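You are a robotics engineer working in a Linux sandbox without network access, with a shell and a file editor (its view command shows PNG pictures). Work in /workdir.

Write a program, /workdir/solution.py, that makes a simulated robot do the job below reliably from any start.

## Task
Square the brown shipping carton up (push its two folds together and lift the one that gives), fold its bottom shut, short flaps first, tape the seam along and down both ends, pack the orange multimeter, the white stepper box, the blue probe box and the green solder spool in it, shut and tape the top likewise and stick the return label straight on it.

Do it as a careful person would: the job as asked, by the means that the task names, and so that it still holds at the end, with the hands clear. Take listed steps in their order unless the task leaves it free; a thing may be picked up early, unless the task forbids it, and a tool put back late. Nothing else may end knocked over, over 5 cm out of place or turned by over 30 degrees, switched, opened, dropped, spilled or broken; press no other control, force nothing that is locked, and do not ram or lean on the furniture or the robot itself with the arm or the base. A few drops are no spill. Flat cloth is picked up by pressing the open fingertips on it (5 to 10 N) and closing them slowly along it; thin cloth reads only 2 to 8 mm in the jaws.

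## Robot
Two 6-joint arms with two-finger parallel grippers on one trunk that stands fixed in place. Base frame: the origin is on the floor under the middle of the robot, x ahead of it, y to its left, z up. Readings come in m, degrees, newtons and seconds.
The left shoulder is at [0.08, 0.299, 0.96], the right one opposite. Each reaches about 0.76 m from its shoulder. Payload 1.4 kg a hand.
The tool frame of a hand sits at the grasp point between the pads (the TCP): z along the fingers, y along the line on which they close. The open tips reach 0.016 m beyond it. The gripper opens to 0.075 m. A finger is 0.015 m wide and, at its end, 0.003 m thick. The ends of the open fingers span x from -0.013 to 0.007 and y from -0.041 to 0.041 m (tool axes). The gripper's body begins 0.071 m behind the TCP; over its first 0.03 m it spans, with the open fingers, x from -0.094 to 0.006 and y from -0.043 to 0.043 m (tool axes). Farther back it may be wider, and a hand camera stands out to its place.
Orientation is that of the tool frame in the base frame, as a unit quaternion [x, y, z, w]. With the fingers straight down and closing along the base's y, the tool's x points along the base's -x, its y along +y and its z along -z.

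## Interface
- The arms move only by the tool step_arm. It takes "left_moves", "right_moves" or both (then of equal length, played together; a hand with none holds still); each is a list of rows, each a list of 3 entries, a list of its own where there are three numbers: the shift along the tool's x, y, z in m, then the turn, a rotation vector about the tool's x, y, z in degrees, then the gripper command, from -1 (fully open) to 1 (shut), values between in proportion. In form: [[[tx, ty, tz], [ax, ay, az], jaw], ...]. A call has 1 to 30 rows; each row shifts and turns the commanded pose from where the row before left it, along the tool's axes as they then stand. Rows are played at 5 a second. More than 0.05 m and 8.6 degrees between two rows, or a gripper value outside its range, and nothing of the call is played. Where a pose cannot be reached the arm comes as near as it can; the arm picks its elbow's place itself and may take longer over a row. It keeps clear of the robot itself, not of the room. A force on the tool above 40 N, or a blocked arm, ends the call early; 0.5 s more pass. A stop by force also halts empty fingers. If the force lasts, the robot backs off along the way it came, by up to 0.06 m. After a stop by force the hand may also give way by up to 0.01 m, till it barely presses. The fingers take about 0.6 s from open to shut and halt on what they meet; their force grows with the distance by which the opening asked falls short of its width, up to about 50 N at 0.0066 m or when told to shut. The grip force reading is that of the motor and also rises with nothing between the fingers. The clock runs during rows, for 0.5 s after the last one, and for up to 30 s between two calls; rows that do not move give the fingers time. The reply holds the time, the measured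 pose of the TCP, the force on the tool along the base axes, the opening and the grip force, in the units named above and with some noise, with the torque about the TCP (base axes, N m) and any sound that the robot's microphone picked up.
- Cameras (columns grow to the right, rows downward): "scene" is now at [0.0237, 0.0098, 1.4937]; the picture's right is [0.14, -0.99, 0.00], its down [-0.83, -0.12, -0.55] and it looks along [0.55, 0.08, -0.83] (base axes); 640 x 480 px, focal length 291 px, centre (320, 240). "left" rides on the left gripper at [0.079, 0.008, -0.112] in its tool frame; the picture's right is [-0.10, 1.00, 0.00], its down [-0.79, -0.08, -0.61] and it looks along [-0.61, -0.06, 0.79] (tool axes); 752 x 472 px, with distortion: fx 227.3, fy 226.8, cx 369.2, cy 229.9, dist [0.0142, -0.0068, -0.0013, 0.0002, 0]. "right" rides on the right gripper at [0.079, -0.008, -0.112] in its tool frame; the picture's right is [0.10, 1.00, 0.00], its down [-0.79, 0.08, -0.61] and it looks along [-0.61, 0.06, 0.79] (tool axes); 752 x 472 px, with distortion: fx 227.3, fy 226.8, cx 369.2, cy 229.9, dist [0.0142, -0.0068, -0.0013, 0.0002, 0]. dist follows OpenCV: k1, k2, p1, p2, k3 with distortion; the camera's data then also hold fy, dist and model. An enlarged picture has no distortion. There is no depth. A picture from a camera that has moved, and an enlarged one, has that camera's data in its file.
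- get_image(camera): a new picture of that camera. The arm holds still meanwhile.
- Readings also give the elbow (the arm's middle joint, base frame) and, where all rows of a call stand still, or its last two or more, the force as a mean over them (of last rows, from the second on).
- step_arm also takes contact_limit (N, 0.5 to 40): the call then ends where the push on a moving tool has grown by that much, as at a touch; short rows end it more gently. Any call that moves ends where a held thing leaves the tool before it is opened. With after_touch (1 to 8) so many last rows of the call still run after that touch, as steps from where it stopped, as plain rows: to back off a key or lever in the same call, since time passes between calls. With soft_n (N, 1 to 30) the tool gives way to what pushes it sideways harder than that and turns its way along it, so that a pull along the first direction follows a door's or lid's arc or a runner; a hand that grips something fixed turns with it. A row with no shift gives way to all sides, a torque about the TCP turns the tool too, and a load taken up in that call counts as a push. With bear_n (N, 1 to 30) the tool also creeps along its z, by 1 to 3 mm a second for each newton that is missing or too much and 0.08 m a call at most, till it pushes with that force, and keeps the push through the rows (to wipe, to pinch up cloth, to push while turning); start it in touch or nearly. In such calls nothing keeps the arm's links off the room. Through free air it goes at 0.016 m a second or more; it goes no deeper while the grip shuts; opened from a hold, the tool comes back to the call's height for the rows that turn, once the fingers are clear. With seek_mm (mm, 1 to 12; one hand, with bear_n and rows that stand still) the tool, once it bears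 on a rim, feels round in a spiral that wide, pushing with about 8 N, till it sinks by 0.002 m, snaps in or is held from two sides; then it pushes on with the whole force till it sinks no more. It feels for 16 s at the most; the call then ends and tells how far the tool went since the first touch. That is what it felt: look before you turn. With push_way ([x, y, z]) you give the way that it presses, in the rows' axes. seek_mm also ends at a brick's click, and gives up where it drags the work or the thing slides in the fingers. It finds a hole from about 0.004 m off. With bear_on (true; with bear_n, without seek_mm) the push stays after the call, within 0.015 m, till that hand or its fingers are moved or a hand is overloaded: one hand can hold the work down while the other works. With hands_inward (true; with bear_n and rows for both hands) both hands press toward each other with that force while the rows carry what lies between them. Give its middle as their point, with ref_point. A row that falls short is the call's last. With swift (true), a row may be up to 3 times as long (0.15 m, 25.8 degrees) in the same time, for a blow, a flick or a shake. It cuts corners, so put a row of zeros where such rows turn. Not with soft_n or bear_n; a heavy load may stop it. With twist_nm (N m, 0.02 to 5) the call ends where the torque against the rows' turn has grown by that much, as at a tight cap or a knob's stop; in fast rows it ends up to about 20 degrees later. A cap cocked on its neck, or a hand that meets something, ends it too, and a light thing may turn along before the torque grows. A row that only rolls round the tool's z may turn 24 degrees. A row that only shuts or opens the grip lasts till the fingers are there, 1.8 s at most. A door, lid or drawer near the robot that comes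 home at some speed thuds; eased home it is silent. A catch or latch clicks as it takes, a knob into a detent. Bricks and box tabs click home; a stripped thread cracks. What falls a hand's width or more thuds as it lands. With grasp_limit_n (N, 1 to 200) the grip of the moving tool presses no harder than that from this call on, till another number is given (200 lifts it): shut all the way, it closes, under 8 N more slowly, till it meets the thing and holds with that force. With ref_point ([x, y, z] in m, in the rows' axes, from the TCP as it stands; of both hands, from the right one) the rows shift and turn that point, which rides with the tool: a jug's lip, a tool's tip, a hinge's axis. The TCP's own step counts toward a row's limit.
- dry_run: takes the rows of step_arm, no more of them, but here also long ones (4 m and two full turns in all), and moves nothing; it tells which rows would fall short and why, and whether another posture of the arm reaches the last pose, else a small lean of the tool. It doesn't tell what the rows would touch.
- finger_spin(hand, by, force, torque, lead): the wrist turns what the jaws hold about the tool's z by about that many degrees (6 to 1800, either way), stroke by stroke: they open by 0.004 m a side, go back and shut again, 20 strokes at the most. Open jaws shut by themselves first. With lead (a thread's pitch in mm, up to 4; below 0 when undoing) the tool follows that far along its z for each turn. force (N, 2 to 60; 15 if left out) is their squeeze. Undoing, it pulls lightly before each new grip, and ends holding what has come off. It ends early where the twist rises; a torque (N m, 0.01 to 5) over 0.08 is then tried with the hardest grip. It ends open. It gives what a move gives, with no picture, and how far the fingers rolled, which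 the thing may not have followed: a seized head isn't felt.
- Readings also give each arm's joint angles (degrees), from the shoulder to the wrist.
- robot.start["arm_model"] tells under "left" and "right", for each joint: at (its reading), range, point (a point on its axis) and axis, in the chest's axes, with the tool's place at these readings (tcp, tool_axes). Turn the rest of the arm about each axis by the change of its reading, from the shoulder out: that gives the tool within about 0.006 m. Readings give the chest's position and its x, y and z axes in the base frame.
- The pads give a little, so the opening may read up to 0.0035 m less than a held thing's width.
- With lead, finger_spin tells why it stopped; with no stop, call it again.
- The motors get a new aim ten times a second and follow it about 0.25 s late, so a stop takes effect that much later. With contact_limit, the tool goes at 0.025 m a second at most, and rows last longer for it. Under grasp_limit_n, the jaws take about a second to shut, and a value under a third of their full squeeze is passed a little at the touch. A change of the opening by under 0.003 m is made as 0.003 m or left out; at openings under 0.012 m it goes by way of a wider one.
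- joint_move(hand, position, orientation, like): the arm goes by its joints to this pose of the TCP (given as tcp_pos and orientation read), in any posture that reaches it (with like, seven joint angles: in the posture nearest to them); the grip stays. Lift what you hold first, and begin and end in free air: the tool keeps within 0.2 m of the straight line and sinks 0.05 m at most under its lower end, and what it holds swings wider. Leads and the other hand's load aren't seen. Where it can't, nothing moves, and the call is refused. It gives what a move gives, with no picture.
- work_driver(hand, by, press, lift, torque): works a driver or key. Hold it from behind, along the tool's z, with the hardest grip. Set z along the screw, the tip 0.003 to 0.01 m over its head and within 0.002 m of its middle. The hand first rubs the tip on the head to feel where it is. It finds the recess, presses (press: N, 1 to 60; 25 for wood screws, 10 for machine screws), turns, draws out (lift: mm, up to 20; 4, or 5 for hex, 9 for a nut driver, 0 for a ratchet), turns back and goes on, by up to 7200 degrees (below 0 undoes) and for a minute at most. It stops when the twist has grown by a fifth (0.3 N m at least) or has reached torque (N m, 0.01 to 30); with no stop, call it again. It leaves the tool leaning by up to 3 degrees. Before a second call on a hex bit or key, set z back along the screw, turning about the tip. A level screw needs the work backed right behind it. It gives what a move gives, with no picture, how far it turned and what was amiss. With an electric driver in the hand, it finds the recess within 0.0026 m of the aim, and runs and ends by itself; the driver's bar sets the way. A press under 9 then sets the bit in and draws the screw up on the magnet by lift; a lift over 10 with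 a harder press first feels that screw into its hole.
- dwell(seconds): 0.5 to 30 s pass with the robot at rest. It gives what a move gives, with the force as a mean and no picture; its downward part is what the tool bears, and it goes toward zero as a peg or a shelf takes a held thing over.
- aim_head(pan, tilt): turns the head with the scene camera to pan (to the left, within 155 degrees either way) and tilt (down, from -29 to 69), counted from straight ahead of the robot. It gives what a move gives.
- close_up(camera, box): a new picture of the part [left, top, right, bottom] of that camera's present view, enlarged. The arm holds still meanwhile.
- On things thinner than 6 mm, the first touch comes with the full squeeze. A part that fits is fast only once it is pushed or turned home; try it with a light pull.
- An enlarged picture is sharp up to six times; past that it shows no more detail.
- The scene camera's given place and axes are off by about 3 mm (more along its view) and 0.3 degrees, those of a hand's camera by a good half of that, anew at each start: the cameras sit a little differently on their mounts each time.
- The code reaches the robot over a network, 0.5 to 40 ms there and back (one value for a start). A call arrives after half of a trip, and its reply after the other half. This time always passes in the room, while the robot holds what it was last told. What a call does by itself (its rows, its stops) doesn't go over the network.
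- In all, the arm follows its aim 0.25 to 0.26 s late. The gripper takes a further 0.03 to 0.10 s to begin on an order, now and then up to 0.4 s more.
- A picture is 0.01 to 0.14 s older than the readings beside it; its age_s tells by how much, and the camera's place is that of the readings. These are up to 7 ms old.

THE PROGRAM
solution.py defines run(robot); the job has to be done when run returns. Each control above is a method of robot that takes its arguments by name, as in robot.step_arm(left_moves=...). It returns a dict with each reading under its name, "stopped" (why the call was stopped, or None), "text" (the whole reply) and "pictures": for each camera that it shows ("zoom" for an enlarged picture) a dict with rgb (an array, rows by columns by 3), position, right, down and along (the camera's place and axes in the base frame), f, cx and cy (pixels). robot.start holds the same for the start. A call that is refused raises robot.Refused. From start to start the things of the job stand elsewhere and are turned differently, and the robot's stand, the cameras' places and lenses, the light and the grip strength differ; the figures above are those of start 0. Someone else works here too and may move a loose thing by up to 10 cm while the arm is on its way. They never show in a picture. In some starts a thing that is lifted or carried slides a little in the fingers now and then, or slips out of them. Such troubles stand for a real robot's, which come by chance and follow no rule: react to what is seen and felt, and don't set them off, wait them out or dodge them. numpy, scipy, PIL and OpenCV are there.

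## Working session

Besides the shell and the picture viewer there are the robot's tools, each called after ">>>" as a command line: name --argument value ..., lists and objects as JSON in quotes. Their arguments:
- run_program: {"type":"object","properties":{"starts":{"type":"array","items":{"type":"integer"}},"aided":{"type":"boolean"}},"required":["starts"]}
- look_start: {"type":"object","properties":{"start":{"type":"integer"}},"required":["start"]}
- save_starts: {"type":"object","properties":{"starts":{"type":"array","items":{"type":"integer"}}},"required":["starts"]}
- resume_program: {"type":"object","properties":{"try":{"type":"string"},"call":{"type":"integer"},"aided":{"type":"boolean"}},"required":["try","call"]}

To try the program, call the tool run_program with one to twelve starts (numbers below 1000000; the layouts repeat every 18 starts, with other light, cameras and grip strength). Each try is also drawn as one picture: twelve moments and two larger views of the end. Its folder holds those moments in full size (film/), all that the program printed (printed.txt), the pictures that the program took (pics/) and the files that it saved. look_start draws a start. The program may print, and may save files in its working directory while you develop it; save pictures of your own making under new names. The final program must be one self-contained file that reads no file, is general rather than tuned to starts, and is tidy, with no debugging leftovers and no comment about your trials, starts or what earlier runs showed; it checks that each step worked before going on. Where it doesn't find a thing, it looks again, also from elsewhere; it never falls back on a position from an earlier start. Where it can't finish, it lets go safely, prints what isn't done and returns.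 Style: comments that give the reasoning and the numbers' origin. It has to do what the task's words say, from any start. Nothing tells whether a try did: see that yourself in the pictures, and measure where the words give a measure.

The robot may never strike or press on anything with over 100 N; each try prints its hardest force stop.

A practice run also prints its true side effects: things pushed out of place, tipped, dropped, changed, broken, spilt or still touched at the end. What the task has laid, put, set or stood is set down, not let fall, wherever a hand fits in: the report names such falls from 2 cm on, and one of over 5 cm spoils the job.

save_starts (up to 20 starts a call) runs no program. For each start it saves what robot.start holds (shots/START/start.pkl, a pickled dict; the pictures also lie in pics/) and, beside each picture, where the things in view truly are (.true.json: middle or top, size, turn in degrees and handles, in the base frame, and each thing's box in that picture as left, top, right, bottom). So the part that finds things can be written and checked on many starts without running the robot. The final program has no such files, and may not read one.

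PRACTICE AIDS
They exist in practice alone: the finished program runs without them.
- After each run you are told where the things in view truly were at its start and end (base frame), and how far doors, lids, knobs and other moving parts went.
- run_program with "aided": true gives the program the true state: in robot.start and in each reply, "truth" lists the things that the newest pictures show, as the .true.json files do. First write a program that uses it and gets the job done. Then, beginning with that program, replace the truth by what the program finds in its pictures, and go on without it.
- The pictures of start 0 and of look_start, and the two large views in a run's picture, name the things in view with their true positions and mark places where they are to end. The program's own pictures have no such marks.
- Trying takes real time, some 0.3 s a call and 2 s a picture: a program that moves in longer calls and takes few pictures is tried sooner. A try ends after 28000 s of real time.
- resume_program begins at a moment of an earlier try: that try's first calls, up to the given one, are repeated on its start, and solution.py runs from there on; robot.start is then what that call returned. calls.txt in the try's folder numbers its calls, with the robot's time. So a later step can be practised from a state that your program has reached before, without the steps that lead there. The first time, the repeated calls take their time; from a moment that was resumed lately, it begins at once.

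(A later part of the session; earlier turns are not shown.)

```bash
cd /workdir && cat src/sight.py src/find.py
```

```text
from calib import *


def grown(mask, pixels):
    return cv2.dilate(mask.astype(np.uint8), cv2.getStructuringElement(cv2.MORPH_ELLIPSE, (2 * pixels + 1,) * 2)) > 0


def closed(image, pixels):
    return cv2.morphologyEx(image.astype(np.float32), cv2.MORPH_CLOSE, np.ones((2 * pixels + 1,) * 2, np.uint8))


def outline(cam, points):
    return cv2.convexHull(np.round(16 * np.clip(cam.project(points), -5000, 5000)).astype(np.int32))


def painted(cam, marks):
    mask = np.zeros(cam.rgb.shape[:2], np.uint8)
    for block, value in marks:
        cv2.fillConvexPoly(mask, outline(cam, block.corners), value, cv2.LINE_8, 4)
    return mask > 0


def drawn(cam, thing):
    """Where the thing shows its colour; the slots between the carton's flaps are filled in."""
    mask = painted(cam, thing.marks())
    return closed(mask, 7) > 0 if thing.colour == "card" else mask


def in_view(rig, cam):
    """The pixels that no arm, and nothing in a hand, hides."""
    mask = np.ones(cam.rgb.shape[:2], np.uint8)
    for hand in HANDS:
        T, width, load = rig.at(hand), rig.width(hand), rig.arm[hand].load
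        balls = arm_balls(hand, T, hand_balls(hand, width))
        depth = apply(inv(cam.T), balls[:, :3])[:, 2]
        shown = (depth > 0.1) & (np.linalg.norm(cam.T[:3, 3] - T[:3, 3]) > 0.15)
        for centre, radius in zip(cam.project(balls[shown, :3]), (cam.K[0, 0] * (balls[:, 3] + 0.012) / depth)[shown]):
            cv2.circle(mask, tuple(np.round(centre).astype(int).tolist()), int(radius), 0, -1)
        fingers = [[(x + grow, side * (width / 2 + out), z + abs(grow)) for x, z, thick in FINGER for out in (-0.002, thick + 0.003) for grow in (-0.002, 0.002)] for side in (1, -1)]
        plate = list(product((-0.096, 0.008), (-0.046, 0.046), (-0.066, -0.09)))
        for part in fingers + [plate] + [load[:, :3]] * bool(len(load)):
            if apply(inv(cam.T) @ T, part)[:, 2].min() > 0.01:
                cv2.fillConvexPoly(mask, outline(cam, apply(T, part)), 0, cv2.LINE_8, 4)
    return mask > 0


def look_at(rig, point, half):
    """An enlarged head-camera picture that reaches about half metres above and below the point."""
    cam = rig.overview
    height, width = cam.rgb.shape[:2]
    reach = min(height / 2, cam.K[0, 0] * half / apply(inv(cam.T), point)[2]) * vec(width / height, 1)
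    centre = np.clip(cam.project(point), reach, vec(width, height) - reach)
    return rig.look("scene", np.r_[centre - reach, centre + reach])


def carried_over(image, source, cam):
    """An image of one camera as another one in the same place sees it."""
    H = cam.K @ cam.T[:3, :3].T @ source.T[:3, :3] @ np.linalg.inv(source.K)
    return cv2.warpPerspective(image.astype(np.float32), H, cam.rgb.shape[1::-1])


def top_view(cam, centre, half, scale):
    """The picture as if the camera looked straight down, scale metres to a pixel at centre: a thing then keeps its
    size and shape wherever it lies. half is the reach along x and y."""
    view = copy(cam)
    view.T = pose(cam.T[:3, 3], np.column_stack([-LEFT, -AHEAD, -UP]))
    view.K = np.diag([(cam.T[2, 3] - centre[2]) / scale] * 2 + [1.0])
    size = np.round(2 * np.broadcast_to(half, 2)[::-1] / scale).astype(int)
    view.K[:2, 2] = size / 2 - view.project(centre)
    view.rgb = np.empty((size[1], size[0], 3))
    view.rgb = carried_over(cam.rgb, cam, view)
    return view


def tint(rig, cam, colour, scale):
    """How much of the colour each pixel has: about 0 for the bare table and 1 for a thing of that colour."""
    red, green, blue = np.moveaxis(cv2.GaussianBlur(cam.rgb.astype(np.float32), (0, 0), 1.0) / rig.grey.astype(np.float32), -1, 0)
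    total = red + green + blue + 0.15
    if colour == "white":
        return closed(np.minimum(np.minimum(red, green), blue), max(2, round(0.003 / scale))) - 1
    if colour == "foot":
        # The leaflet may stand in shade, but it always is about half again as light as the table just before it.
        rows = round(0.006 / scale)
        return np.clip(2.5 * np.log(np.roll(blue + 0.05, rows, 0) / np.roll(blue + 0.05, -rows, 0)), 0, 1)
    if colour == "card":
        # The card's dark cut edges have no colour of their own.
        card = red - blue > 0.125 * total
        return closed(card | (grown(card, 10) & (total < 0.72 * closed(total, 5))), 7)
    return np.clip({"orange": (red - blue) / 0.45, "blue": (blue - red) / 0.3, "green": (green - np.maximum(red, blue)) / 0.15}[colour] / total, 0, 1.2)


def search(view, tinted, known, guess, yaws, allowed):
    """The place and turn at which the thing's picture correlates best with the known pixels of a top view.
    allowed(x, y) tells where its frame may be."""
    anchor = np.round(view.project(guess.T[:3, 3])).astype(int)
    pixels = np.dstack(np.meshgrid(*map(np.arange, tinted.shape[::-1])))
    shifts = view.at_height(pixels, guess.T[2, 3]) - view.at_height(anchor, guess.T[2, 3])
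    possible = allowed(guess.x + shifts[..., 0], guess.y + shifts[..., 1])
    weight = known.astype(np.float32)
    best = (-np.inf, guess)
    for yaw in yaws:
        shape = drawn(view, replace(guess, yaw=yaw))
        # The thing itself and a rim round it, a fifth as wide as it is.
        around = grown(closed(shape, 25) > 0, int(np.clip(0.2 * np.sqrt(shape.sum()), 5, 12)))
        around[anchor[1], anchor[0]] = True
        left, top, width, height = cv2.boundingRect(around.astype(np.uint8))

        def summed(image, kernel):
            kernel = kernel[top:top + height, left:left + width].astype(np.float32)
            return cv2.filter2D(image, -1, kernel, anchor=(int(anchor[0] - left), int(anchor[1] - top)), borderType=cv2.BORDER_CONSTANT)

        count = summed(weight, around) + 1
        share, mean = summed(weight, shape) / count, summed(weight * tinted, around) / count
        # The small constants keep a faint pattern, or a few pixels of one, from scoring well.
        spread = np.maximum(summed(weight * tinted ** 2, around) / count - mean ** 2, 0) + 0.02
        score = (summed(weight * tinted, shape) / count - share * mean) / np.sqrt(spread * (np.abs(share * (1 - share)) + 0.01))
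        score = np.where(possible, score * np.abs(count / around.sum()) ** 0.3, -1)
        at = np.unravel_index(score.argmax(), score.shape)
        if score[at] > best[0]:
            best = (score[at], replace(guess, x=guess.x + shifts[at][0], y=guess.y + shifts[at][1], yaw=float(yaw)))
    return best[1]


def fit(cam, seen, known, guess, steps, blurs):
    """Change the guess's fields (by about their steps at a time) until its picture covers the seen pixels."""
    size = (seen.shape[1] // 2, seen.shape[0] // 2)

    def soft(mask, blur):
        return cv2.GaussianBlur(cv2.resize((mask * known).astype(np.float32), size, interpolation=cv2.INTER_AREA), (0, 0), blur / 2).ravel()

    def model(x):
        return replace(guess, **{name: getattr(guess, name) + step * value for (name, step), value in zip(steps.items(), x)})

    x = np.zeros(len(steps))
    for blur in blurs:
        target = soft(seen, blur)
        for _ in range(6):
            present = soft(drawn(cam, model(x)), blur)
            slope = np.array([soft(drawn(cam, model(x + e)), blur) - present for e in np.eye(len(x))])
            normal = slope @ slope.T
            change = np.linalg.solve(normal + (0.002 * normal.max() + 1e-6) * np.eye(len(x)), slope @ (target - present))
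            x += np.clip(change, -blur, blur)
            if np.abs(change).max() < 0.03 * blur:
                break
    return model(x)


def rims(shape, band):
    """The pixels about band inside an outline, and those as far outside."""
    depth = cv2.distanceTransform(np.uint8(shape), cv2.DIST_L2, 3) - cv2.distanceTransform(np.uint8(~shape), cv2.DIST_L2, 3)
    return [np.abs(depth - side * band) < band / 2 for side in (1, -1)]


def agreement(shape, seen, known, band):
    """The share of the inner rim that is seen, less that of the outer rim; 0 if most of the outline is hidden."""
    inside, outside = rims(shape, band)
    if min((inside & known).sum() / (inside.sum() + 1), (outside & known).sum() / (outside.sum() + 1)) < 0.25:
        return 0.0
    return float(seen[inside & known].mean() - seen[outside & known].mean())
from sight import *

# Someone may move a thing by 0.1 m.
MOVED_BY = 0.125
# An outline that is rightly fitted agrees to 0.7 or more, a wrong one to 0.3 or less.
GOOD_MATCH = 0.55


def hidden_by_others(rig, view, name):
    return painted(view, [(block, 1) for thing in ("carton", "gun") if thing != name and thing in rig.world for block in rig.world[thing].blocks()])


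def spot(rig, cam, name, guess, half, allowed, turn=180):
    """Look for a thing in a picture, within half (along x and y) of the guess and turned by up to turn from it.
    Gives it with the agreement of its outline."""
    free = in_view(rig, cam)

    def prepared(thing, half, scale):
        top = max(block.corners[:, 2].max() for block, _ in thing.marks())
        view = top_view(cam, (thing.x, thing.y, min(top, TABLE + FEEDER_HEIGHT)), half, scale)
        known = carried_over(free, cam, view) > 0.99
        return view, tint(rig, view, thing.colour, scale), ~grown(~known | hidden_by_others(rig, view, name), 3)

    reach = 0.02 + max(np.linalg.norm(block.corners[:, :2] - (guess.x, guess.y), axis=1).max() for block, _ in guess.marks())
    turn = min(turn, guess.turns / 2)
    thing = search(*prepared(guess, np.add(half, reach), 0.002), guess, guess.yaw + np.unique(np.linspace(-turn, turn, 1 + 2 * max(6, int(turn / 9)))), allowed)
    view, tinted, known = prepared(thing, reach, 0.0008)
    shape = drawn(view, thing)
    known &= grown(shape, 14)
    inside, outside = [tinted[part & known] for part in (shape, ~shape)]
    if min(len(inside), len(outside)) < 100 or np.median(inside) - np.median(outside) < 0.2:
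        return thing, 0.0
    seen = tinted > (np.median(inside) + np.median(outside)) / 2
    thing = fit(view, seen, known, thing, dict(x=0.002, y=0.002, yaw=1.5 * bool(thing.turns)), (8, 4, 2))
    return thing, agreement(drawn(view, thing), seen, known, 6 if name == "carton" else 3)


def near(thing):
    return lambda x, y: np.hypot(x - thing.x, y - thing.y) < MOVED_BY


def on_table(rig, x, y, margin=0.0):
    return (x > rig.table_edge + margin) & (x < 0.8) & (y > rig.table_sides[0] + margin) & (y < rig.table_sides[1] - margin)


def same_place(a, b, within=0.012):
    return np.hypot(a.x - b.x, a.y - b.y) < within and abs(a.yaw - b.yaw) < 6


def survey_table(rig):
    """The table's colour and its edges, from the head camera's whole view."""
    view = top_view(rig.overview, (0.45, 0, TABLE), (0.3, 0.75), 0.002)
    x, y = [view.at_height(np.outer(np.arange(count), way), TABLE)[:, axis] for axis, count, way in ((0, len(view.rgb), (0, 1)), (1, view.rgb.shape[1], (1, 0)))]
    # The bluer half of what lies before the robot is nearly all table.
    pixels = view.rgb[(x > 0.38) & (x < 0.62)][:, np.abs(y - 0.04) < 0.42].reshape(-1, 3)
    blueness = pixels[:, 2] / (pixels.sum(1) + 1)
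    rig.grey = np.median(pixels[blueness > np.median(blueness)], axis=0)
    light = np.minimum((view.rgb / rig.grey).min(-1), 0.7)
    # The floor before the table is dark, and so are the gaps between it and the benches on either side.
    across = np.median(light[:, np.abs(y) < 0.4], axis=1)
    rig.table_edge = x[3:-3][np.argmax((across[:-6] - across[6:]) * (x[3:-3] < 0.45))]
    along = np.percentile(light[(x > rig.table_edge + 0.02) & (x < rig.table_edge + 0.35)], 75, axis=0)[None]
    gap = (closed(along, 8) - along)[0]
    rig.table_sides = [y[np.argmax(gap * (np.abs(side * y - 0.48) < 0.16))] for side in (-1, 1)]
    # The benches hold other work, up to 0.075 m high and from 0.03 m beyond the table.
    benches = [Block("bench", pose((0.7, edge + side * 0.23, TABLE)), (0.8, 0.4, 0.15)) for side, edge in zip((-1, 1), rig.table_sides)]
    rig.world.update(table=Fixed(Block("table", pose((0.7, 0, TABLE - 0.05)), (0.9, 3.0, 0.1))), benches=Fixed(*benches),
                     trunk=Fixed(Block("arms' plate", pose((0, 0, 0.8)), (0.33, 0.76, 0.19))))


def see_again(rig, name, cam=None):
    """Look for a thing round where it was. Tells whether it is there."""
    guess = rig.world[name]
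    cam = cam or look_at(rig, guess.T[:3, 3], 0.26 if name == "gun" else 0.18)
    thing, agrees = spot(rig, cam, name, guess, MOVED_BY, near(guess), 45 if name in ("gun", "feeder") else 180)
    if agrees > GOOD_MATCH:
        rig.world[name] = thing
    return agrees > GOOD_MATCH


def views_of_table(rig):
    """Pictures of the whole table, each with the point that it looks at: from the head, then from the hands."""
    for y in (0.36, -0.34, 0.02):
        yield vec(0.5, y, TABLE), look_at(rig, vec(0.48, y, TABLE), 0.28)
    for hand, y in product(HANDS, (0.36, 0.12)):
        if rig.arm[hand].held is None:
            travel(rig, hand, pose((0.36, SIDE[hand] * y, 1.05), axes((0.9, 0, -1), UP)), OPEN)
            yield vec(0.5, SIDE[hand] * y, TABLE), rig.look(hand)
            park(rig, hand)


def find_anywhere(rig, name, guess, allowed, turn=180):
    best = (GOOD_MATCH, None)
    for count, (centre, cam) in enumerate(views_of_table(rig)):
        thing, agrees = spot(rig, cam, name, replace(guess, x=centre[0], y=centre[1]), 0.27, allowed, turn)
        best = max(best, (agrees, thing), key=lambda pair: pair[0])
        if best[1] and count >= 2:
            park(rig, *HANDS)
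            rig.world[name] = best[1]
            return best[1]
    raise Failed("the %s is not to be seen" % name)


def find(rig, name):
    """A loose thing's place from the head camera: where it was last, or else anywhere on the table."""
    if name not in rig.world or not see_again(rig, name):
        park(rig, *HANDS)
        rig.world.pop(name, None)
        guess = Item(0, 0, 0, name, ITEMS[name]) if name in ITEMS else {"gun": Gun, "feeder": Feeder}[name](0, 0, 0)
        find_anywhere(rig, name, guess, lambda x, y: on_table(rig, x, y, -0.02))
    return rig.world[name]


def look_round(rig):
    """Bring the places of the loose things up to date, as far as they are in view."""
    for side in (1, -1):
        names = [name for name in (*ITEMS, "gun", "feeder") if name in rig.world and side * rig.world[name].y > 0]
        if names:
            cam = look_at(rig, vec(0.48, side * 0.35, TABLE), 0.28)
            for name in names:
                see_again(rig, name, cam)


def come_over(rig, hand, name, above, width):
    """Bring the open hand to the pose above(thing) and look again from there, since the thing may have been moved."""
    rig.arm[hand].push_at, unseen = TIP, None
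    for _ in range(4):
        thing = rig.world[name]
        travel(rig, hand, above(thing), jaw_for(width))
        rig.settle(hand)
        # The hand's camera sees the label at too flat an angle to measure it well.
        if name == "feeder" and see_again(rig, name) or see_again(rig, name, rig.look(hand)):
            if same_place(thing, rig.world[name]):
                return rig.world[name]
        elif unseen and same_place(thing, unseen):
            return thing
        else:
            unseen = thing
            park(rig, hand)
            find(rig, name)
    raise Failed("the %s does not stay in its place" % name)


def go_down_on(rig, hand, name, choose, grasp, width):
    """Bring the open hand down to grasp(thing, how), where how is choose(thing). Gives the thing and how."""
    def above(thing):
        chosen.append(choose(thing))
        return shifted(grasp(thing, chosen[-1]), 0.06 * UP)

    chosen = []
    for _ in range(3):
        thing = come_over(rig, hand, name, above, width)
        T = grasp(thing, chosen[-1])
        # The thing may be moved even now, and the fingers may then land on it.
        rig.move({hand: [shifted(T, 0.03 * UP)] + [shifted(T, 0.004 * UP)] * 3}, speed=0.012)
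        if rig.miss(hand)[2] < 0.008:
            rig.reach({hand: T})
            if not see_again(rig, name, rig.look(hand)) or same_place(thing, rig.world[name]):
                return thing, chosen[-1]
        rig.move({hand: shifted(T, 0.06 * UP)})
    raise Failed("the %s does not stay in its place" % name)


def carton_picture(rig, box, half):
    """A picture round the carton, its card pixels, and those pixels that can tell anything about it."""
    cam = look_at(rig, box.T[:3, 3] - box.way(z=WALL / 2), half)
    alike = [(block, 1) for name in ("gun", "multimeter") if name in rig.world for block in rig.world[name].blocks()]
    known = in_view(rig, cam) & ~grown(painted(cam, alike), 6) & (carried_over(rig.drawings, rig.overview, cam) < 0.3)
    return cam, tint(rig, cam, "card", None) > 0, known


def fit_carton(picture, guess, loose=(), widely=False):
    cam, seen, known = picture
    if widely:
        view = top_view(cam, guess.T[:3, 3], 0.36, 0.0025)
        guess = search(view, carried_over(seen, cam, view), carried_over(known, cam, view) > 0.99, guess, guess.yaw + np.arange(-30, 31, 10), near(guess))
    box = fit(cam, seen, known, guess, dict(x=0.002, y=0.002, yaw=1.0) | dict.fromkeys(loose, 2.0), (16, 8, 4, 2))
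    return agreement(drawn(cam, box), seen, known, 5), box


def see_carton(rig, *loose, otherwise=None):
    """Measure the carton's place and the named other fields; it may be lying as otherwise says instead."""
    guesses = [rig.world["carton"]] + [otherwise] * bool(otherwise)
    for widely, enough in ((False, 0.8), (True, 0.7), (True, 0.55)):
        picture = carton_picture(rig, guesses[0], 0.3 if widely else 0.19)
        agrees, box = max((fit_carton(picture, guess, loose, wide) for guess in guesses for wide in {False, widely}), key=lambda pair: pair[0])
        if agrees > enough:
            rig.world["carton"] = fit_carton(carton_picture(rig, box, 0.19), box, loose)[1] if widely else box
            return rig.world["carton"]
        if widely:
            park(rig, *[hand for hand in HANDS if rig.is_free(hand)])
    raise Failed("the carton is not to be seen as it should be")


def carton_moved(rig):
    """With hands hovering over it, only a clearly better fit elsewhere counts."""
    box = rig.world["carton"]
    picture = cam, seen, known = carton_picture(rig, box, 0.26)
    agrees = agreement(drawn(cam, box), seen, known, 5)
    if agrees > 0.65:
        return False
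    better, moved = fit_carton(picture, box, widely=True)
    if better < max(0.65, agrees + 0.2) or same_place(box, moved, 0.008):
        return False
    rig.world["carton"] = moved
    return True
```

```bash
cd /workdir && cat src/shape.py
```

```text
from find import *


def note(rig, **changes):
    """Tell the world model what has just been done to the carton."""
    rig.world["carton"] = replace(rig.world["carton"], **changes)
    return rig.world["carton"]


def work_place(rig, ahead, left, yaw):
    return dict(x=rig.place[0] + ahead, y=rig.place[1] + left, yaw=yaw)


def tumble_place(rig):
    """Where the carton is turned over: far enough out for level hands, short of the leaflet."""
    return dict(x=min(0.5, rig.world["leaflet"].x - 0.1), y=-0.02, yaw=0.0)


def between(box, place, share):
    return replace(box, **{key: getattr(box, key) + share * (value - getattr(box, key)) for key, value in place.items()})


def middle(box):
    return box.T @ pose(-WALL / 2 * UP)


def tumbled(box, pitch, depth, lift):
    """The middle of a carton that is pitched forwards and would, without the lift, just touch the table."""
    low = depth * abs(np.cos(np.radians(pitch))) + (HALF_W + CARD / 2) * abs(np.sin(np.radians(pitch)))
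    return pose((box.x, box.y, TABLE + low + lift), rot(UP, box.yaw) @ rot(LEFT, pitch))


def hover(rig, plan):
    """Bring the hands to the poses and openings that plan(carton) gives. The carton may be moved meanwhile."""
    for _ in range(4):
        poses = plan(rig.world["carton"])
        for hand, (T, width) in poses.items():
            rig.arm[hand].push_at = TIP
            travel(rig, hand, T, jaw_for(width))
        if not carton_moved(rig):
            return rig.world["carton"]
        park(rig, *poses)
        see_carton(rig)
    raise Failed("the carton does not stay in its place")


def pinch(rig, hand, grasp, back, opening=0.04):
    """Take a flap between the jaws at grasp(carton), coming in against back (in the carton's axes)."""
    box = hover(rig, lambda box: {hand: (shifted(grasp(box), box.way(*back)), opening)})
    rig.reach({hand: grasp(box)}, speed=0.015)
    need(0.0012 < rig.shut(hand) < 0.006, "the %s hand has missed its flap" % hand)
    return box


def let_go(rig, hand, back, opening=0.03):
    rig.press({hand: NO_PUSH}, 2)
    rig.open(hand, opening)
    rig.move({hand: shifted(rig.goal(hand), back)}, speed=0.02)


def lift_off(rig, hand, back):
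    start = rig.goal(hand)
    rig.move({hand: [shifted(start, 0.003 * UP)] * 2}, push={hand: NO_PUSH})
    rig.move({hand: shifted(start, back)})


def slide(rig, hand, place):
    """Take the carton, held by a flap, across the table; 3 mm of lift keep its edges from catching."""
    box = rig.world["carton"]
    own = inv(box.T) @ rig.goal(hand)
    path = [between(box, place, share).T @ own for share in np.linspace(0, 1, 7)]
    rig.press({hand: NO_PUSH}, 2)
    rig.move({hand: [shifted(T, 0.003 * UP) for T in path] + path[-1:]}, speed=0.008, turn=3)
    rig.settle(hand)
    note(rig, **place)
    return see_carton(rig)


# Squaring. The left fingertips stand on the table against the left fold; the upper tip of the slightly open right
# hand goes into the groove of the right fold, which is the one that can rise.
PRY_OPENING = 0.013
FOLD_TIP = {"left": vec(0.005, -0.003, 0.016), "right": vec(0.005, PRY_OPENING / 2 + 0.003, 0.016)}


def seat(box):
    """A frame on the table under the middle of the wall that the carton lies on."""
    return pose((box.x, box.y, TABLE), rot(UP, box.yaw)) @ pose(-HALF_W * np.sin(np.radians(box.skew)) * LEFT)


def at_fold(S, hand, style, y, z):
    along, lean, tilt = style
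    R = S[:3, :3] @ rot(AHEAD, -SIDE[hand] * lean) @ rot(LEFT, -tilt) @ axes(-UP, -AHEAD)
    return pose(apply(S, (along, y, z)) - R @ FOLD_TIP[hand], R)


def fold_arc(angle):
    """Where the right fingertip is (across, up) when the right wall has risen by this angle."""
    return -0.108 - 0.15 * np.cos(np.radians(angle)), 0.0035 + 0.15 * np.sin(np.radians(angle))


def fold_ways(box, hand):
    """The hand's ways to work at its fold: the place along the fold, its outward lean and its forward tilt."""
    stations = {"left": [(0.112, 0.003), (0.1, 0.003), (-0.01, 0.015)],
                "right": [(-0.268, 0.0095), fold_arc(45), fold_arc(90), fold_arc(90) - vec(0.11, 0), fold_arc(146) - vec(0.11, 0)]}[hand]
    return [(200 * abs(along) + 0.4 * abs(lean - 30) + 0.1 * abs(tilt - 30), hand, [at_fold(seat(box), hand, (along, lean, tilt), *p) for p in stations], (along, lean, tilt))
            for along, lean, tilt in product((0, -0.02), (30, 23), (30, 20, 40, 48))]


def fold_styles(rig, box):
    styles = {hand: best_way(rig, fold_ways(box, hand), PRY_OPENING, skip=("carton", "table")) for hand in HANDS}
    need(all(styles.values()), "there is no room at the carton's folds")
    return styles


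def flat_place(rig):
    """Where the flat carton is best squared: straight, in the middle of the arms' reach, with room beside both folds."""
    box, others = rig.world["carton"], on_top(rig.world, "carton")
    tightest = min(0.006, apart(box, others))
    # The hands keep their poses relative to the carton wherever it lies.
    hands = [[(cost, moved_balls(inv(seat(box)) @ poses[0], hand_balls(hand, PRY_OPENING))) for cost, _, poses, _ in fold_ways(box, hand)] for hand in HANDS]
    best = (np.inf, None)
    places = [(150 * abs(x - 0.48) + 40 * abs(y - 0.04) + 0.3 * abs(yaw), dict(x=x, y=y, yaw=yaw))
              for x, y, yaw in product(np.arange(0.42, 0.5, 0.015), np.arange(-0.07, 0.16, 0.0125), (0, -8, 8, -15, 15))]
    for cost, place in sorted(places, key=lambda pair: pair[0]):
        moved = replace(box, **place)
        cost += 1000 * max(0, 0.02 - apart(moved, others))
        for ways in hands:
            if cost < best[0]:
                cost += min(extra + 1000 * max(0, 0.016 - clearance(moved_balls(seat(moved), balls), others)) for extra, balls in ways)
        if cost < best[0]:
            cost += 3000 * max(0, tightest - min(apart(between(box, place, share), others) for share in (0.15, 0.3, 0.6)))
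            best = min(best, (cost, place), key=lambda pair: pair[0])
    return best[1]


def drag_flat(rig):
    """Pull the flat carton into place under the edges of the open pads, which grip it better than the table does."""
    def fingers(box, hand, lean, tilt, z=0.0):
        frame = pose((box.x, box.y, TABLE + 3 * CARD + z), rot(UP, box.yaw))
        return leaning(frame @ pose(R=rot(UP, 90)), apply(frame, (-0.02, 0.03 * SIDE[hand], 0)), lean, SIDE[hand] * tilt, own=vec(0.004, 0, 0.016))

    for _ in range(3):
        box, place = rig.world["carton"], flat_place(rig)
        if same_place(box, replace(box, **place), 0.012):
            break
        ways = [(0.2 * abs(lean - 25) + 0.5 * tilt, hand, [fingers(b, hand, lean, tilt) for b in (box, replace(box, **place))], (hand, lean, tilt))
                for hand, lean, tilt in product(HANDS, (15, 25, 35), (0,))]
        style = best_way(rig, ways, MAX_OPENING, skip=("carton", "table"))
        need(style, "no hand reaches the flat carton")
        hand = style[0]
        box = hover(rig, lambda box: {hand: (fingers(box, *style, 0.05), MAX_OPENING)})
        rig.reach({hand: fingers(box, *style, 0.012)})
        rig.move({hand: [fingers(box, *style)] * 3}, speed=0.005, push={hand: -6 * UP})
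        # Friction takes some 3 N, by which the soft arm would fall short.
        shift = vec(place["x"] - box.x, place["y"] - box.y, 0)
        pull = 3 * shift / max(0.02, np.linalg.norm(shift)) - 6 * UP
        rig.move({hand: [fingers(between(box, place, share), *style) for share in (0.1, 0.4, 0.7, 1, 1)]}, speed=0.008, turn=3, push={hand: [pull] * 5})
        rig.press({hand: -2 * UP})
        lift_off(rig, hand, 0.05 * UP)
        note(rig, **place)
        park(rig, hand)
        see_carton(rig, "skew", otherwise=box)


def square_up(rig):
    box = see_carton(rig, "skew")
    if abs(box.skew) < 12:
        return
    if box.skew < -80:
        drag_flat(rig)
        box = rig.world["carton"]
    risen = max(0.0, 90 + box.skew)
    start = {"left": vec(0.106, 0.003), "right": vec(-0.2615, 0.0095) if risen < 8 else vec(*fold_arc(risen))}

    def tips(box, style, out, up):
        return {h: at_fold(seat(box), h, style[h], *(start[h] + (SIDE[h] * out, up))) for h in HANDS}

    def squeeze(force, left_down, right_down):
        return {"left": S[:3, :3] @ vec(0, -force, -left_down), "right": S[:3, :3] @ vec(0, force, -right_down)}

    box = hover(rig, lambda box: {h: (T, PRY_OPENING * (h == "right")) for h, T in tips(box, fold_styles(rig, box), 0.012, 0.05).items()})
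    S, style = seat(box), fold_styles(rig, box)
    for hand in HANDS:
        rig.arm[hand].push_at = FOLD_TIP[hand]
    rig.reach(tips(box, style, 0.01, 0.015), speed=0.015)
    rig.reach(tips(box, style, 0.008, 0.004))
    rig.move({h: [T] * 3 for h, T in tips(box, style, 0.008, 0).items()}, push=squeeze(0, 2, 2))
    seated = tips(box, style, 0, 0)
    rig.move(seated, speed=0.003, push=squeeze(3, 2, 2))
    # The fingertip snaps into the groove at about 5 N, which may set off a force stop. The flat creases then hold
    # until the squeeze is some 15 N with the fold lifted by a centimetre.
    for force, lift in ((5, 0), (6.5, 0), (8, 0), (8, 1), (11, 1), (13, 1), (15, 1), (17, 1), (19, 1)):
        if apply(inv(S) @ rig.at("right"), FOLD_TIP["right"])[2] < 0.022:
            rig.move({"left": [seated["left"]] * 4, "right": [shifted(seated["right"], 0.012 * lift * UP)] * 4}, push=squeeze(force, 6, 2 - 2 * lift), may_stop=True)
    # The squeeze has shifted the carton a little: the left fingertips tell where its fold is now.
    S = S @ pose((apply(inv(S) @ rig.at("left"), FOLD_TIP["left"])[1] - 0.1015) * LEFT)

    def swing_wall(angles, forces, left=None, bear=0.0, down=0.0):
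        # The push leads from the rising fold to the anchored one, so that the carton is neither lifted nor dragged.
        leads = [force * unit((0, 0.22 + 0.15 * np.cos(a), -0.15 * np.sin(a))) for a, force in zip(np.radians(angles), forces)]
        paths = {"right": [at_fold(S, "right", style["right"], *fold_arc(a)) for a in angles]}
        if left is not None:
            paths["left"] = [at_fold(S, "left", style["left"], *left)] * len(angles)
        rig.move(paths, speed=0.008, push={"right": [S[:3, :3] @ lead - down * UP for lead in leads],
                                           "left": [S[:3, :3] @ vec(0, -0.7 * lead[1], -bear) for lead in leads]})

    for angles in ((12, 12, 20, 20, 30), (45, 60, 75, 90, 90)):
        angles = np.maximum(angles, risen)
        swing_wall(angles, np.interp(angles, (12, 20, 30, 45, 60, 75), (16, 13, 9, 7, 5, 4)), (0.1005, 0.003), bear=6)
        note(rig, skew=angles[-1] - 90.0)
        note(rig, **dict(zip("xy", apply(S, HALF_W * np.sin(np.radians(angles[-1] - 90)) * LEFT))))
        need(abs(see_carton(rig, "skew").skew + 90 - angles[-1]) < 15, "the carton has not opened")
    # The creases spring back by some 55 degrees, so they are bent as far past square. To have room for that, the carton
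    # first goes to the right end of the patch that it lay on.
    swing_wall([90] * 2, [3] * 2, (0.1035, 0.003))
    swing_wall([90] * 2, [3] * 2, (0.1025, 0.015))
    S = S @ pose(-0.11 * LEFT)
    swing_wall([90] * 2, [3] * 2, (0.1005, 0.015))
    swing_wall([92] * 2, [2] * 2, down=5)
    rig.move({"left": [at_fold(S, "left", style["left"], *p) for p in ((0.12, 0.035), (0.21, 0.14))]}, push={"left": NO_PUSH})
    swing_wall((105, 120, 135, 146, 146, 146), [2] * 6, down=4)
    swing_wall((130, 115, 100, 85, 70), [0] * 5)
    rig.move({"right": shifted(rig.goal("right"), S[:3, :3] @ vec(0, -0.03, 0.06))})
    note(rig, x=S[0, 3], y=S[1, 3], skew=-6.0)
    park(rig, *HANDS)
    need(abs(see_carton(rig, "skew").skew) < 12, "the carton has not stayed square")


def raising(box, place, hand, lean, pitch):
    """The grasp on the upper long flap of the lying carton, and the path that stands it up with that end on top.
    The hand comes pitched down a little; as its jaws shut, the carton tips by as much on its far edge."""
    def own(pitch):
        return inv(middle(box)) @ leaning(box.T, box.on_flap("far", 0, 0.045, 0, SIDE[hand] * (lean - 25) / 1000), SIDE[hand] * lean, pitch, 90 - 90 * SIDE[hand])

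    depth = WALL / 2 + (CARD / 2 if box.under else FLAP)
    edge = apply(middle(box), (-HALF_W - CARD / 2, 0, -depth))
    x, y, _ = edge + rot(box.way(y=1), pitch) @ (middle(box)[:3, 3] - edge)
    path = [tumbled(between(replace(box, x=x, y=y), place, min(1, 1.3 * share)), (pitch - 90) * (1 - share), depth,
                    0.025 * abs(np.sin(np.pi * share)) ** 0.6) @ own(0) for share in np.linspace(0, 1, 9)]
    grasp = shifted(middle(box) @ own(pitch), -0.003 * UP)
    return [shifted(grasp, box.way(0.012, 0.03 * SIDE[hand], 0.04)), grasp] + path


def stand_up(rig):
    box = see_carton(rig, "skew", otherwise=replace(rig.world["carton"], lying=False))
    if not box.lying:
        return
    place = work_place(rig, -0.015, 0.03, 0.0)
    ways = [(abs(pitch - 15) + 0.1 * abs(lean - 40), hand, raising(box, place, hand, lean, pitch), (hand, lean, pitch))
            for hand, lean, pitch in product(HANDS, (25, 35, 45, 55, 62), (10, 15, 20, 25))]
    way = best_way(rig, ways, 0.05, skip=("carton",))
    need(way, "no hand can raise the carton where it lies")
    hand = way[0]
    box = pinch(rig, hand, lambda box: raising(box, place, *way)[1], (0.012, 0.03 * SIDE[hand], 0.04), 0.05)
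    rig.move({hand: raising(box, place, *way)[2:]}, speed=0.01, turn=4)
    rig.settle(hand)
    let_go(rig, hand, note(rig, lying=False, **place).way(0, 0.02 * SIDE[hand], 0.06))
    park(rig, hand)
    need(not see_carton(rig, "skew", otherwise=replace(box, **place)).lying, "the carton has not stood up")


def clasp(rig, spot, pitches, places):
    """Squeeze the carton with 8 N at a spot (x, z from its middle) of both end walls, and take its middle through the
    places(carton). Each open hand, pitched by the first of the pitches that suits it, straddles an edge, so that it
    bears with its outer pad, which grips where the backs of the fingers would slide."""
    pads = {hand: vec(-0.0015, SIDE[hand] * MAX_OPENING / 2, 0.016) for hand in HANDS}

    def own(hand, pitch, out):
        R = rot(LEFT, pitch) @ rot(UP, -SIDE[hand] * 36) @ axes(AHEAD, -UP)
        return pose(vec(spot[0], 0, spot[1]) + rot(LEFT, pitch) @ vec(-0.4 * out, SIDE[hand] * (HALF_L + CARD / 2 + out), 0) - R @ pads[hand], R)

    def both(C, out):
        return {hand: C @ own(hand, pitch[hand], out) for hand in HANDS}

    pitch = {hand: best_way(rig, [(cost, hand, [C @ own(hand, angle, 0) for C in places(rig.world["carton"])], angle) for cost, angle in enumerate(pitches)],
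                            MAX_OPENING, skip=("carton",)) for hand in HANDS}
    need(all(pitch.values()), "the hands cannot clasp the carton")
    box = hover(rig, lambda box: {h: (shifted(T, 0.06 * UP), MAX_OPENING) for h, T in both(middle(box), 0.03).items()})
    path = places(box)
    for hand in HANDS:
        rig.arm[hand].push_at = pads[hand]
    rig.reach({h: [T, both(middle(box), 0.012)[h]] for h, T in both(middle(box), 0.025).items()}, speed=0.02)
    rig.move(both(middle(box), 0), speed=0.004)
    rig.press({h: -SIDE[h] * box.way(y=8) for h in HANDS}, 4)
    rig.move({h: [both(C, 0)[h] for C in path] for h in HANDS}, speed=0.008, turn=3, push={h: [-SIDE[h] * 8 * C[:3, 1] for C in path] for h in HANDS})
    rig.press(dict.fromkeys(HANDS, NO_PUSH), 4)
    rig.move(both(path[-1], 0.025), speed=0.008)
    rig.move({h: shifted(T, 0.08 * UP) for h, T in both(path[-1], 0.035).items()})


def swivel(rig, place):
    """Turn the shut carton on the table, and then shift it."""
    def places(box):
        turned = [replace(box, yaw=yaw) for yaw in np.linspace(box.yaw, place["yaw"], 6)]
        return [middle(b) for b in turned + [replace(box, **place)]]

    clasp(rig, (0.024 - HALF_W, 0.022), (60, 40, 30, 22), places)
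    note(rig, **place)
    park(rig, *HANDS)
    return see_carton(rig)


def tip_over(rig):
    """Lay the carton, taped end up, on its far side. Held near its near side, it swings up to 30 degrees ahead of the
    hands, so these turn by only 65 degrees and then let it down flat."""
    def tipped(box):
        return Carton(box.x - 0.04, box.y, box.yaw, -box.skew, lying=True, under=90)

    def places(box):
        steps = [(pitch, 0.02) for pitch in (0, 10, 20, 30, 45, 55, 65)] + [(65, 0), (65, -0.038)]
        return [tumbled(replace(box, x=box.x - 0.02 * pitch / 65), pitch, WALL / 2 + FLAP, lift) for pitch, lift in steps]

    box = rig.world["carton"]
    if box.lying or (box := see_carton(rig, otherwise=tipped(box))).lying:
        return
    if not same_place(box, replace(box, **tumble_place(rig)), 0.03):
        need(abs(swivel(rig, tumble_place(rig)).yaw) < 12, "the carton has not turned")
    clasp(rig, (0.03 - HALF_W, -0.005), (15, 20, 25), places)
    box = rig.world["carton"]
    rig.world["carton"] = tipped(box)
    park(rig, *HANDS)
    need(see_carton(rig, otherwise=box).lying, "the carton has not tipped over")
```

```bash
cd /workdir && cat src/flaps.py src/tape.py
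```

```text
from shape import *


def crease_force(name, angle):
    """What a fingertip 0.06 m from the hinge has to push with; a crease is stiffest just before it breaks."""
    if name in ("far", "near"):
        return np.interp(angle, (0, 15, 30, 60, 90), (0, 7, 8, 5, 4))
    return 4.2 * min(1, angle / 12)


def push_flap(rig, hand, name, finger, angles, forces=None):
    """Take a flap through these angles with a fingertip, while the other hand pushes back as hard."""
    box, holder = rig.world["carton"], other(hand)
    forces = [crease_force(name, a) for a in angles] if forces is None else forces
    # The push stays flatter than the flap's normal, so that friction never drags the fingertip down to the hinge.
    slopes = np.interp(angles, (0, 30, 60, 90, 180), (-5, 8, 45, 90, 180))
    pushes = np.array([-force * box.flap(name, slope)[:3, :3] @ OUT[name] for slope, force in zip(slopes, forces)])
    bearing = rig.arm[holder].push * UP
    rig.move({hand: [finger(box, a) for a in angles], holder: [rig.goal(holder)] * len(angles)}, speed=0.008,
             push={hand: pushes, holder: bearing - pushes * (1, 1, 0)})


def come_to_flap(rig, hand, finger, angle, width):
    """Bring the fingertip to just outside a flap that stands at this angle."""
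    box = hover(rig, lambda box: {hand: (shifted(finger(box, angle, 0.03), 0.04 * UP), width)})
    rig.reach({hand: finger(box, angle, 0.022)})
    rig.move({hand: finger(box, angle, 0.008)}, speed=0.008)


def far_corner(box, angle=0.0):
    """The left hand on the left corner of the far flap, low enough to stay out of the right hand's way."""
    return leaning(box.flap("far", angle), box.on_flap("far", angle, 0.035, 0, 0.082), 62)


def crease_short(rig, hand):
    """Bend the short flap on this hand's side well into the carton; it springs back by half. A push from the side
    would shear the tube, so the fingers' slanted edges bear down on the flap's top edge and roll on it."""
    contact = vec(-0.021, 0, 0.002)

    def fingers(box, angle):
        lean = np.interp(angle, (20, 60, 90, 128), (62, 47, 27, 0))
        return leaning(box.T, box.on_flap(hand, angle, FLAP, CARD / 2), SIDE[hand] * lean, 0, 90 + 105 * SIDE[hand], contact)

    def bend(angles, down, inward):
        pushes = [box.way(0, -SIDE[hand] * side, -force) for force, side in zip(down, inward)]
        rig.move({hand: [fingers(box, angle) for angle in angles]}, speed=0.006, turn=4, push={hand: pushes})

    box = hover(rig, lambda box: {hand: (shifted(fingers(box, 0), 0.04 * UP), 0.0)})
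    rig.arm[hand].push_at = contact
    rig.reach({hand: shifted(fingers(box, 0), 0.008 * UP)})
    bend((0, 0, 0, 7, 15, 22, 30), (2, 4, 6, 7, 7, 6.5, 6), (0.5, 1, 1.5, 2, 2, 2, 1.5))
    bend((45, 60, 75, 90), (5, 4.5, 4, 4), (1, 0.7, 0.3, 0))
    # In the packed carton the fingertips would meet the things from 115 degrees on.
    deepest = 113 if box.under else 128
    bend((102, deepest, deepest), (4, 4, 4), (-0.3, -0.7, -0.7))
    bend((100, 80, 60), (1.5, 0, 0), (0, 0, 0))
    rig.move({hand: shifted(rig.goal(hand), box.way(0, 0.02 * SIDE[hand], 0.06))})
    note(rig, **{hand: deepest / 2})
    park(rig, hand)
    need(getattr(see_carton(rig, "skew", otherwise=box), hand) > 45, "the %s short flap has not stayed bent" % hand)


def shut_short_flaps(rig):
    """Crease both short flaps, press them down and trap them under the far long flap."""
    if see_carton(rig, "skew").far > 20:
        return
    for hand in HANDS:
        if getattr(rig.world["carton"], hand) < 45:
            crease_short(rig, hand)
    pinch(rig, "left", far_corner, (0, 0.05, 0.03))
    slide(rig, "left", work_place(rig, -0.015, -0.01, 10.0))

    def bridge(box, z):
        # The fingers' slanted edges, laid level, span the gap between the two flaps.
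        return leaning(box.T, apply(box.T, (-0.027, 0.056, z)), -40, own=vec(-0.008, 0, 0.016))

    see_carton(rig, "skew")
    box = hover(rig, lambda box: {"right": (bridge(box, 0.11), 0.0)})
    rig.arm["right"].push_at = vec(-0.05, 0, -0.02)
    rig.reach({"right": bridge(box, 0.05)})
    rig.move({"right": [bridge(box, -0.008)] * 3}, speed=0.008, push={"right": -6 * UP})
    need(rig.miss("right")[2] < 0.012, "the short flaps have not gone down")
    rig.press({"left": -5 * UP}, 2)
    rig.move({"left": [far_corner(box, a) for a in (8, 15, 22, 30, 30, 40, 50)]}, speed=0.008, turn=4)
    rig.move({"right": [bridge(box, 0.02), shifted(bridge(box, 0.13), box.way(-0.015))]}, speed=0.012, push={"right": NO_PUSH})
    note(rig, far=50.0, left=85.0, right=85.0)
    park(rig, "right")
    # From 72 degrees the far flap springs back to about 35, which still holds the short ones.
    rig.move({"left": [far_corner(box, a) for a in (58, 65, 72, 72)]}, speed=0.008, turn=4)
    rig.move({"left": [far_corner(box, a) for a in (60, 48, 36)]}, speed=0.01, push={"left": NO_PUSH})
    let_go(rig, "left", box.way(0, 0.05, 0.02), 0.02)
    note(rig, far=35.0)
    park(rig, "left")
    need(see_carton(rig, "far").far > 20, "the far flap has not stayed bent")


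def shut_long_flaps(rig):
    """Turn the carton so that the seam suits the tape gun, and crease both long flaps flat."""
    if see_carton(rig, "far", "near").near > 25:
        return
    pinch(rig, "right", lambda box: leaning(box.T, box.on_flap("near", 0, 0.035), -4, 0, 180), (0, 0, 0.06))
    box = slide(rig, "right", work_place(rig, 0, 0, 55.0))
    inner_tip = vec(0, -0.039, 0.016)

    def left_finger(box, angle, off=0.004):
        reach = np.interp(angle, (30, 60, 90), (0.064, 0.066, 0.062))
        return leaning(box.T, box.on_flap("far", angle, reach, off, 0.03), 45, np.interp(angle, (0, 90), (10, 25)), 0, inner_tip)

    def right_finger(box, angle, off=0.005):
        return leaning(box.T, box.on_flap("near", angle, np.interp(angle, (0, 45, 90), (0.058, 0.066, 0.058)), off), -12, -45, -90)

    # The near flap jams on the short ones unless the far flap holds them right down.
    come_to_flap(rig, "left", left_finger, min(box.far, 45) - 5, MAX_OPENING)
    rig.arm["left"].push_at = inner_tip
    push_flap(rig, "left", "far", left_finger, (45, 60, 75, 90, 90), (2, 5, 5.5, 6, 6))
    rig.press({"left": -10 * UP}, 2, jaws={"left": jaw_for(0.064)})
    need(abs(rig.miss("left")[2]) < 0.012, "the far flap has not gone down")
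    note(rig, far=90.0, left=90.0, right=90.0)
    let_go(rig, "right", 0.07 * UP)
    come_to_flap(rig, "right", right_finger, 0, 0.0)
    for angles in ((0, 7, 15), (22, 30), (45, 60), (75, 90, 90)):
        push_flap(rig, "right", "near", right_finger, angles)
    box = note(rig, far=50.0, near=42.0)
    rig.move({"right": [right_finger(box, a) for a in (70, 50, 40)] + [right_finger(box, 40, 0.04)]}, speed=0.01, push={"right": NO_PUSH})
    rig.move({"left": shifted(rig.goal("left"), box.way(0.02, 0, 0.08))}, speed=0.01, push={"left": NO_PUSH})
    park(rig, *HANDS)
    box = see_carton(rig, "far", "near")
    need(min(box.far, box.near) > 25, "a long flap has not stayed bent")
from flaps import *

# The gun's weight in N (from the arm's sag under it) and the point where it acts.
GUN_WEIGHT, GUN_BALANCE = 4.0, vec(0.11, 0.01, 0)


def handle_grasp(tilt, along, camera_side):
    return pose((along, 0, -0.005), axes(rot(LEFT, -tilt) @ -UP, camera_side * AHEAD))


# Taping needs the camera on the roll's side of the hand. The wrist cannot turn that far where the gun is found, so
# the gun is first laid down across with the other grasp; that also clears the carton's place.
CARRY_GRASP, WORK_GRASP = handle_grasp(0, 0.02, -1), handle_grasp(15, 0.04, 1)
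GUN_OPENING = 0.048
# The left hand presses the carton down with this many newtons while it is taped.
STEADYING = 11.0


def hold_gun(rig, grasp):
    """Let the arm's model know the gun in its jaws; grasp is the tool's pose in the gun's frame."""
    arm = rig.arm["right"]
    arm.hold("gun", gun_blocks(np.eye(4)), grasp)
    arm.weight, arm.weight_at, arm.push_at = GUN_WEIGHT, apply(inv(grasp), GUN_BALANCE), apply(inv(grasp), ROLLER)


def see_held_gun(rig):
    """The grasp as it is now."""
    need(abs(rig.width("right") - HANDLE_WIDTH) < 0.004, "the tape gun has slipped out")
    return rig.arm["right"].grasp


def take_gun(rig, grasp):
    gun, _ = go_down_on(rig, "right", "gun", lambda gun: grasp, lambda gun, grasp: gun.T @ grasp, GUN_OPENING)
    need(abs(rig.shut("right") - HANDLE_WIDTH) < 0.004, "the right hand has missed the tape gun")
    hold_gun(rig, grasp)
    rig.gun_home = rig.gun_home or gun
    del rig.world["gun"]
    rig.move({"right": shifted(gun.T @ grasp, 0.04 * UP)}, speed=0.008)


def put_gun(rig, gun):
    travel(rig, "right", shifted(gun.T @ rig.arm["right"].grasp, 0.04 * UP), speed=0.025)
    hold_gun(rig, see_held_gun(rig))
    T = gun.T @ rig.arm["right"].grasp
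    rig.reach({"right": [shifted(T, 0.02 * UP), shifted(T, 0.002 * UP)]}, speed=0.008)
    rig.arm["right"].weight = 0.0
    rig.move({"right": [T] * 3})
    rig.open("right", GUN_OPENING)
    rig.world["gun"] = gun
    rig.move({"right": shifted(rig.goal("right"), 0.07 * UP)})
    park(rig, "right")


def gun_place(rig, guns, grasps, others):
    """The best of these (cost, gun) that has room among the others and that the hand can take by all the grasps."""
    ways = []
    for cost, gun in guns:
        poses = [shifted(gun.T @ grasp, up * UP) for grasp in grasps for up in (0, 0.06)]
        if on_table(rig, *apply(gun.T, ROLL)[:2], 0.9 * ROLL_RADIUS) and min(rig.arm["right"].margin(T) for T in poses) > 1:
            gap = apart(gun, others)
            if gap > 0.006:
                ways.append((cost + 600 * max(0, 0.025 - gap), "right", poses, gun))
    return best_way(rig, ways, GUN_OPENING, skip=("gun", "carton", "table"), enough=(7, 0.012))


def gun_rest(rig):
    """A place for the gun that is clear of all the places that the carton will take."""
    box = replace(rig.world["carton"], lying=False)
    cartons = [replace(box, **work_place(rig, 0, 0, yaw)) for yaw in (-38, 0, 20, 38, 55)] + [replace(box, **tumble_place(rig))]
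    guns = [(0.0, Gun(x, y, yaw)) for x, y, yaw in product(np.arange(0.26, 0.51, 0.02), np.arange(-0.54, -0.17, 0.02), (-100, -85, -70, -55, 40, 52, 64, 76, 88))]
    gun = gun_place(rig, guns, (CARRY_GRASP, WORK_GRASP), on_top(rig.world, "gun", "carton") + [block for box in cartons for block in box.blocks()])
    need(gun, "there is no free place for the tape gun")
    return gun


def lay_gun_ready(rig):
    rest = gun_rest(rig)
    take_gun(rig, CARRY_GRASP)
    put_gun(rig, rest)


def put_gun_back(rig):
    """Back to where it was found, or up to 0.03 m from there if the carton now stands too near."""
    home = rig.gun_home
    guns = [(400 * np.hypot(dx, dy) + 0.3 * abs(turn), Gun(home.x + dx, home.y + dy, home.yaw + turn))
            for dx, dy, turn in product((0, -0.015, 0.015), (0, -0.012, -0.025), (0, -5, 5))]
    gun = gun_place(rig, guns, (CARRY_GRASP,), on_top(rig.world, "gun"))
    need(gun, "the tape gun's place is taken")
    take_gun(rig, CARRY_GRASP)
    put_gun(rig, gun)
    gun = find(rig, "gun")
    need(np.linalg.norm(apply(gun.T, ROLL) - apply(home.T, ROLL)) < 0.045, "the tape gun is not back in its place")


def hold_flaps_astride(rig):
    """One left fingertip on each long flap, at the end that is taped last."""
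    def fingers(box, z):
        return leaning(box.T, apply(box.T, (0, 0.06, z + CARD / 2)), 46)

    box = hover(rig, lambda box: {"left": (fingers(box, 0.1), MAX_OPENING)})
    rig.reach({"left": fingers(box, 0.065)})
    for z, force, width in ((0.04, 2, 0.075), (0.02, 6, 0.065), (0.005, 9, 0.055), (0.002, STEADYING, 0.05)):
        rig.move({"left": [fingers(box, z)] * 2}, {"left": jaw_for(width)}, speed=0.008, push={"left": -force * UP})
    need(abs(rig.miss("left")[2]) < 0.012, "the long flaps have not gone down")
    return note(rig, far=90.0, near=90.0, left=90.0, right=90.0)


def hold_beside_seam(rig, box):
    """Once the tape holds the flaps, the left hand makes way for the gun and only steadies the carton."""
    R = box.T[:3, :3] @ axes(rot(UP, 37) @ rot(LEFT, 57) @ -UP, -UP) @ rot(UP, -70)

    def fingers(z):
        return pose(apply(box.T, (0.058, 0.03, z + CARD / 2)) - R @ TIP, R)

    lift_off(rig, "left", box.way(0, 0.03, 0.04))
    rig.move({"left": fingers(0.04)}, {"left": SHUT})
    rig.reach({"left": fingers(0.012)})
    rig.move({"left": [fingers(0.002)] * 3}, speed=0.005, push={"left": -STEADYING * UP})


def draw_strip(rig, force):
    """One strip: up the far end wall, along the seam and down the near end wall. The roller bears on the walls with
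    this force, and on the top with 2 N more, since friction in the big joints takes that much more of it. Tells
    whether the tape was heard to run on all three stretches without breaking."""
    def gun_at(y, z, tilt):
        # The roller's middle is at (y, z) in the carton's frame; the handle stands upright, tilted back by tilt.
        R = box.T[:3, :3] @ rot(UP, box.skew / 2) @ rot(AHEAD, tilt) @ np.column_stack([-UP, -LEFT, -AHEAD])
        return pose(apply(box.T, (0, y, z + CARD / 2)) - R @ ROLLER, R) @ rig.arm["right"].grasp

    def roll(points, along=0.0, down=0.0, speed=0.005):
        # The left hand takes over half of the push, and the carton's friction on the table the rest.
        rig.move({"right": [gun_at(*point) for point in points], "left": [rig.goal("left")] * len(points)}, speed=speed, turn=3,
                 push={"right": box.way(0, along, -down), "left": box.way(0, -0.55 * along, -STEADYING)})

    box = hold_flaps_astride(rig)
    # The legs from the top and from the bottom meet at the wall's middle.
    end, top, leg = HALF_L + ROLLER_RADIUS, ROLLER_RADIUS - 0.002, -0.043
    travel(rig, "right", gun_at(-end - 0.02, 0.05, 5), speed=0.025)
    hold_gun(rig, see_held_gun(rig))
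    rig.reach({"right": [gun_at(-end - 0.02, leg + 0.01, 5), gun_at(-end - 0.008, leg, 5)]}, speed=0.01)
    rig.sounds()
    roll([(-end, leg, 5)] * 6, along=force - 2, speed=0.004)
    roll([(-end, -0.006, 5)] * 2, along=force - 2)
    # The roller tells where the wall is now, should the carton have given way.
    gave = rig.miss("right") @ box.way(y=1) - 0.002
    box = note(rig, x=box.x + box.way(y=gave)[0], y=box.y + box.way(y=gave)[1])
    roll([(-end, -0.006, 5)] * 3)
    heard = [rig.sounds()]
    roll([(-end, top + 0.005, 5), (0.02 - end, top + 0.004, 5)])
    roll([(0.02 - end, top, 5)] * 3, down=force + 2)
    need(rig.miss("right")[2] > -0.011, "the roller has missed the top")
    roll([(-0.04, top, 5)] * 2, down=force + 2)
    hold_beside_seam(rig, box)
    roll([(0.1, top, -25)] * 2, down=force + 2, speed=0.008)
    roll([(0.112, top, -30)] * 2, down=force + 2)
    roll([(0.112, top + 0.003, -30)] * 2)
    heard.append(rig.sounds())
    # Tilted by less than 40 degrees the blade would touch the wall; by over 55 the hand would meet the trunk.
    roll([(end + 0.005, top + 0.002, -40), (end + 0.005, -0.01, -49)])
    roll([(end, -0.012, -49)] * 5, along=-force)
    roll([(end, leg - 0.003, -49)] * 2, along=-force)
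    roll([(end + 0.002, leg, -49)] * 3)
    heard.append(rig.sounds())
    # Backing off and lifting the gun draws the tape across its blade.
    roll([(end + 0.008, leg - 0.004, -49), (end + 0.035, leg, -30), (end + 0.05, -0.02, -10)])
    roll([(end + 0.05, 0.06, 5), (end + 0.05, 0.08, 5)], speed=0.01)
    lift_off(rig, "left", 0.05 * UP)
    park(rig, "left")
    return all("rip" in sounds for sounds in heard) and "snap" not in heard[1]


def tape_seam(rig):
    """The tape takes from about 4 N on. A faulty strip is covered with another, pressed harder."""
    see_carton(rig, "far", "near")
    for force in (7.0, 8.0, 9.0):
        take_gun(rig, WORK_GRASP)
        rig.move({"right": shifted(rig.goal("right"), 0.14 * UP)}, speed=0.02)
        whole = draw_strip(rig, force)
        put_gun(rig, gun_rest(rig))
        box = see_carton(rig, "far", "near")
        if whole and min(box.far, box.near) > 75:
            note(rig, far=90.0, near=90.0)
            return
        print("the strip of tape is not whole")
    raise Failed("the tape does not hold")
```

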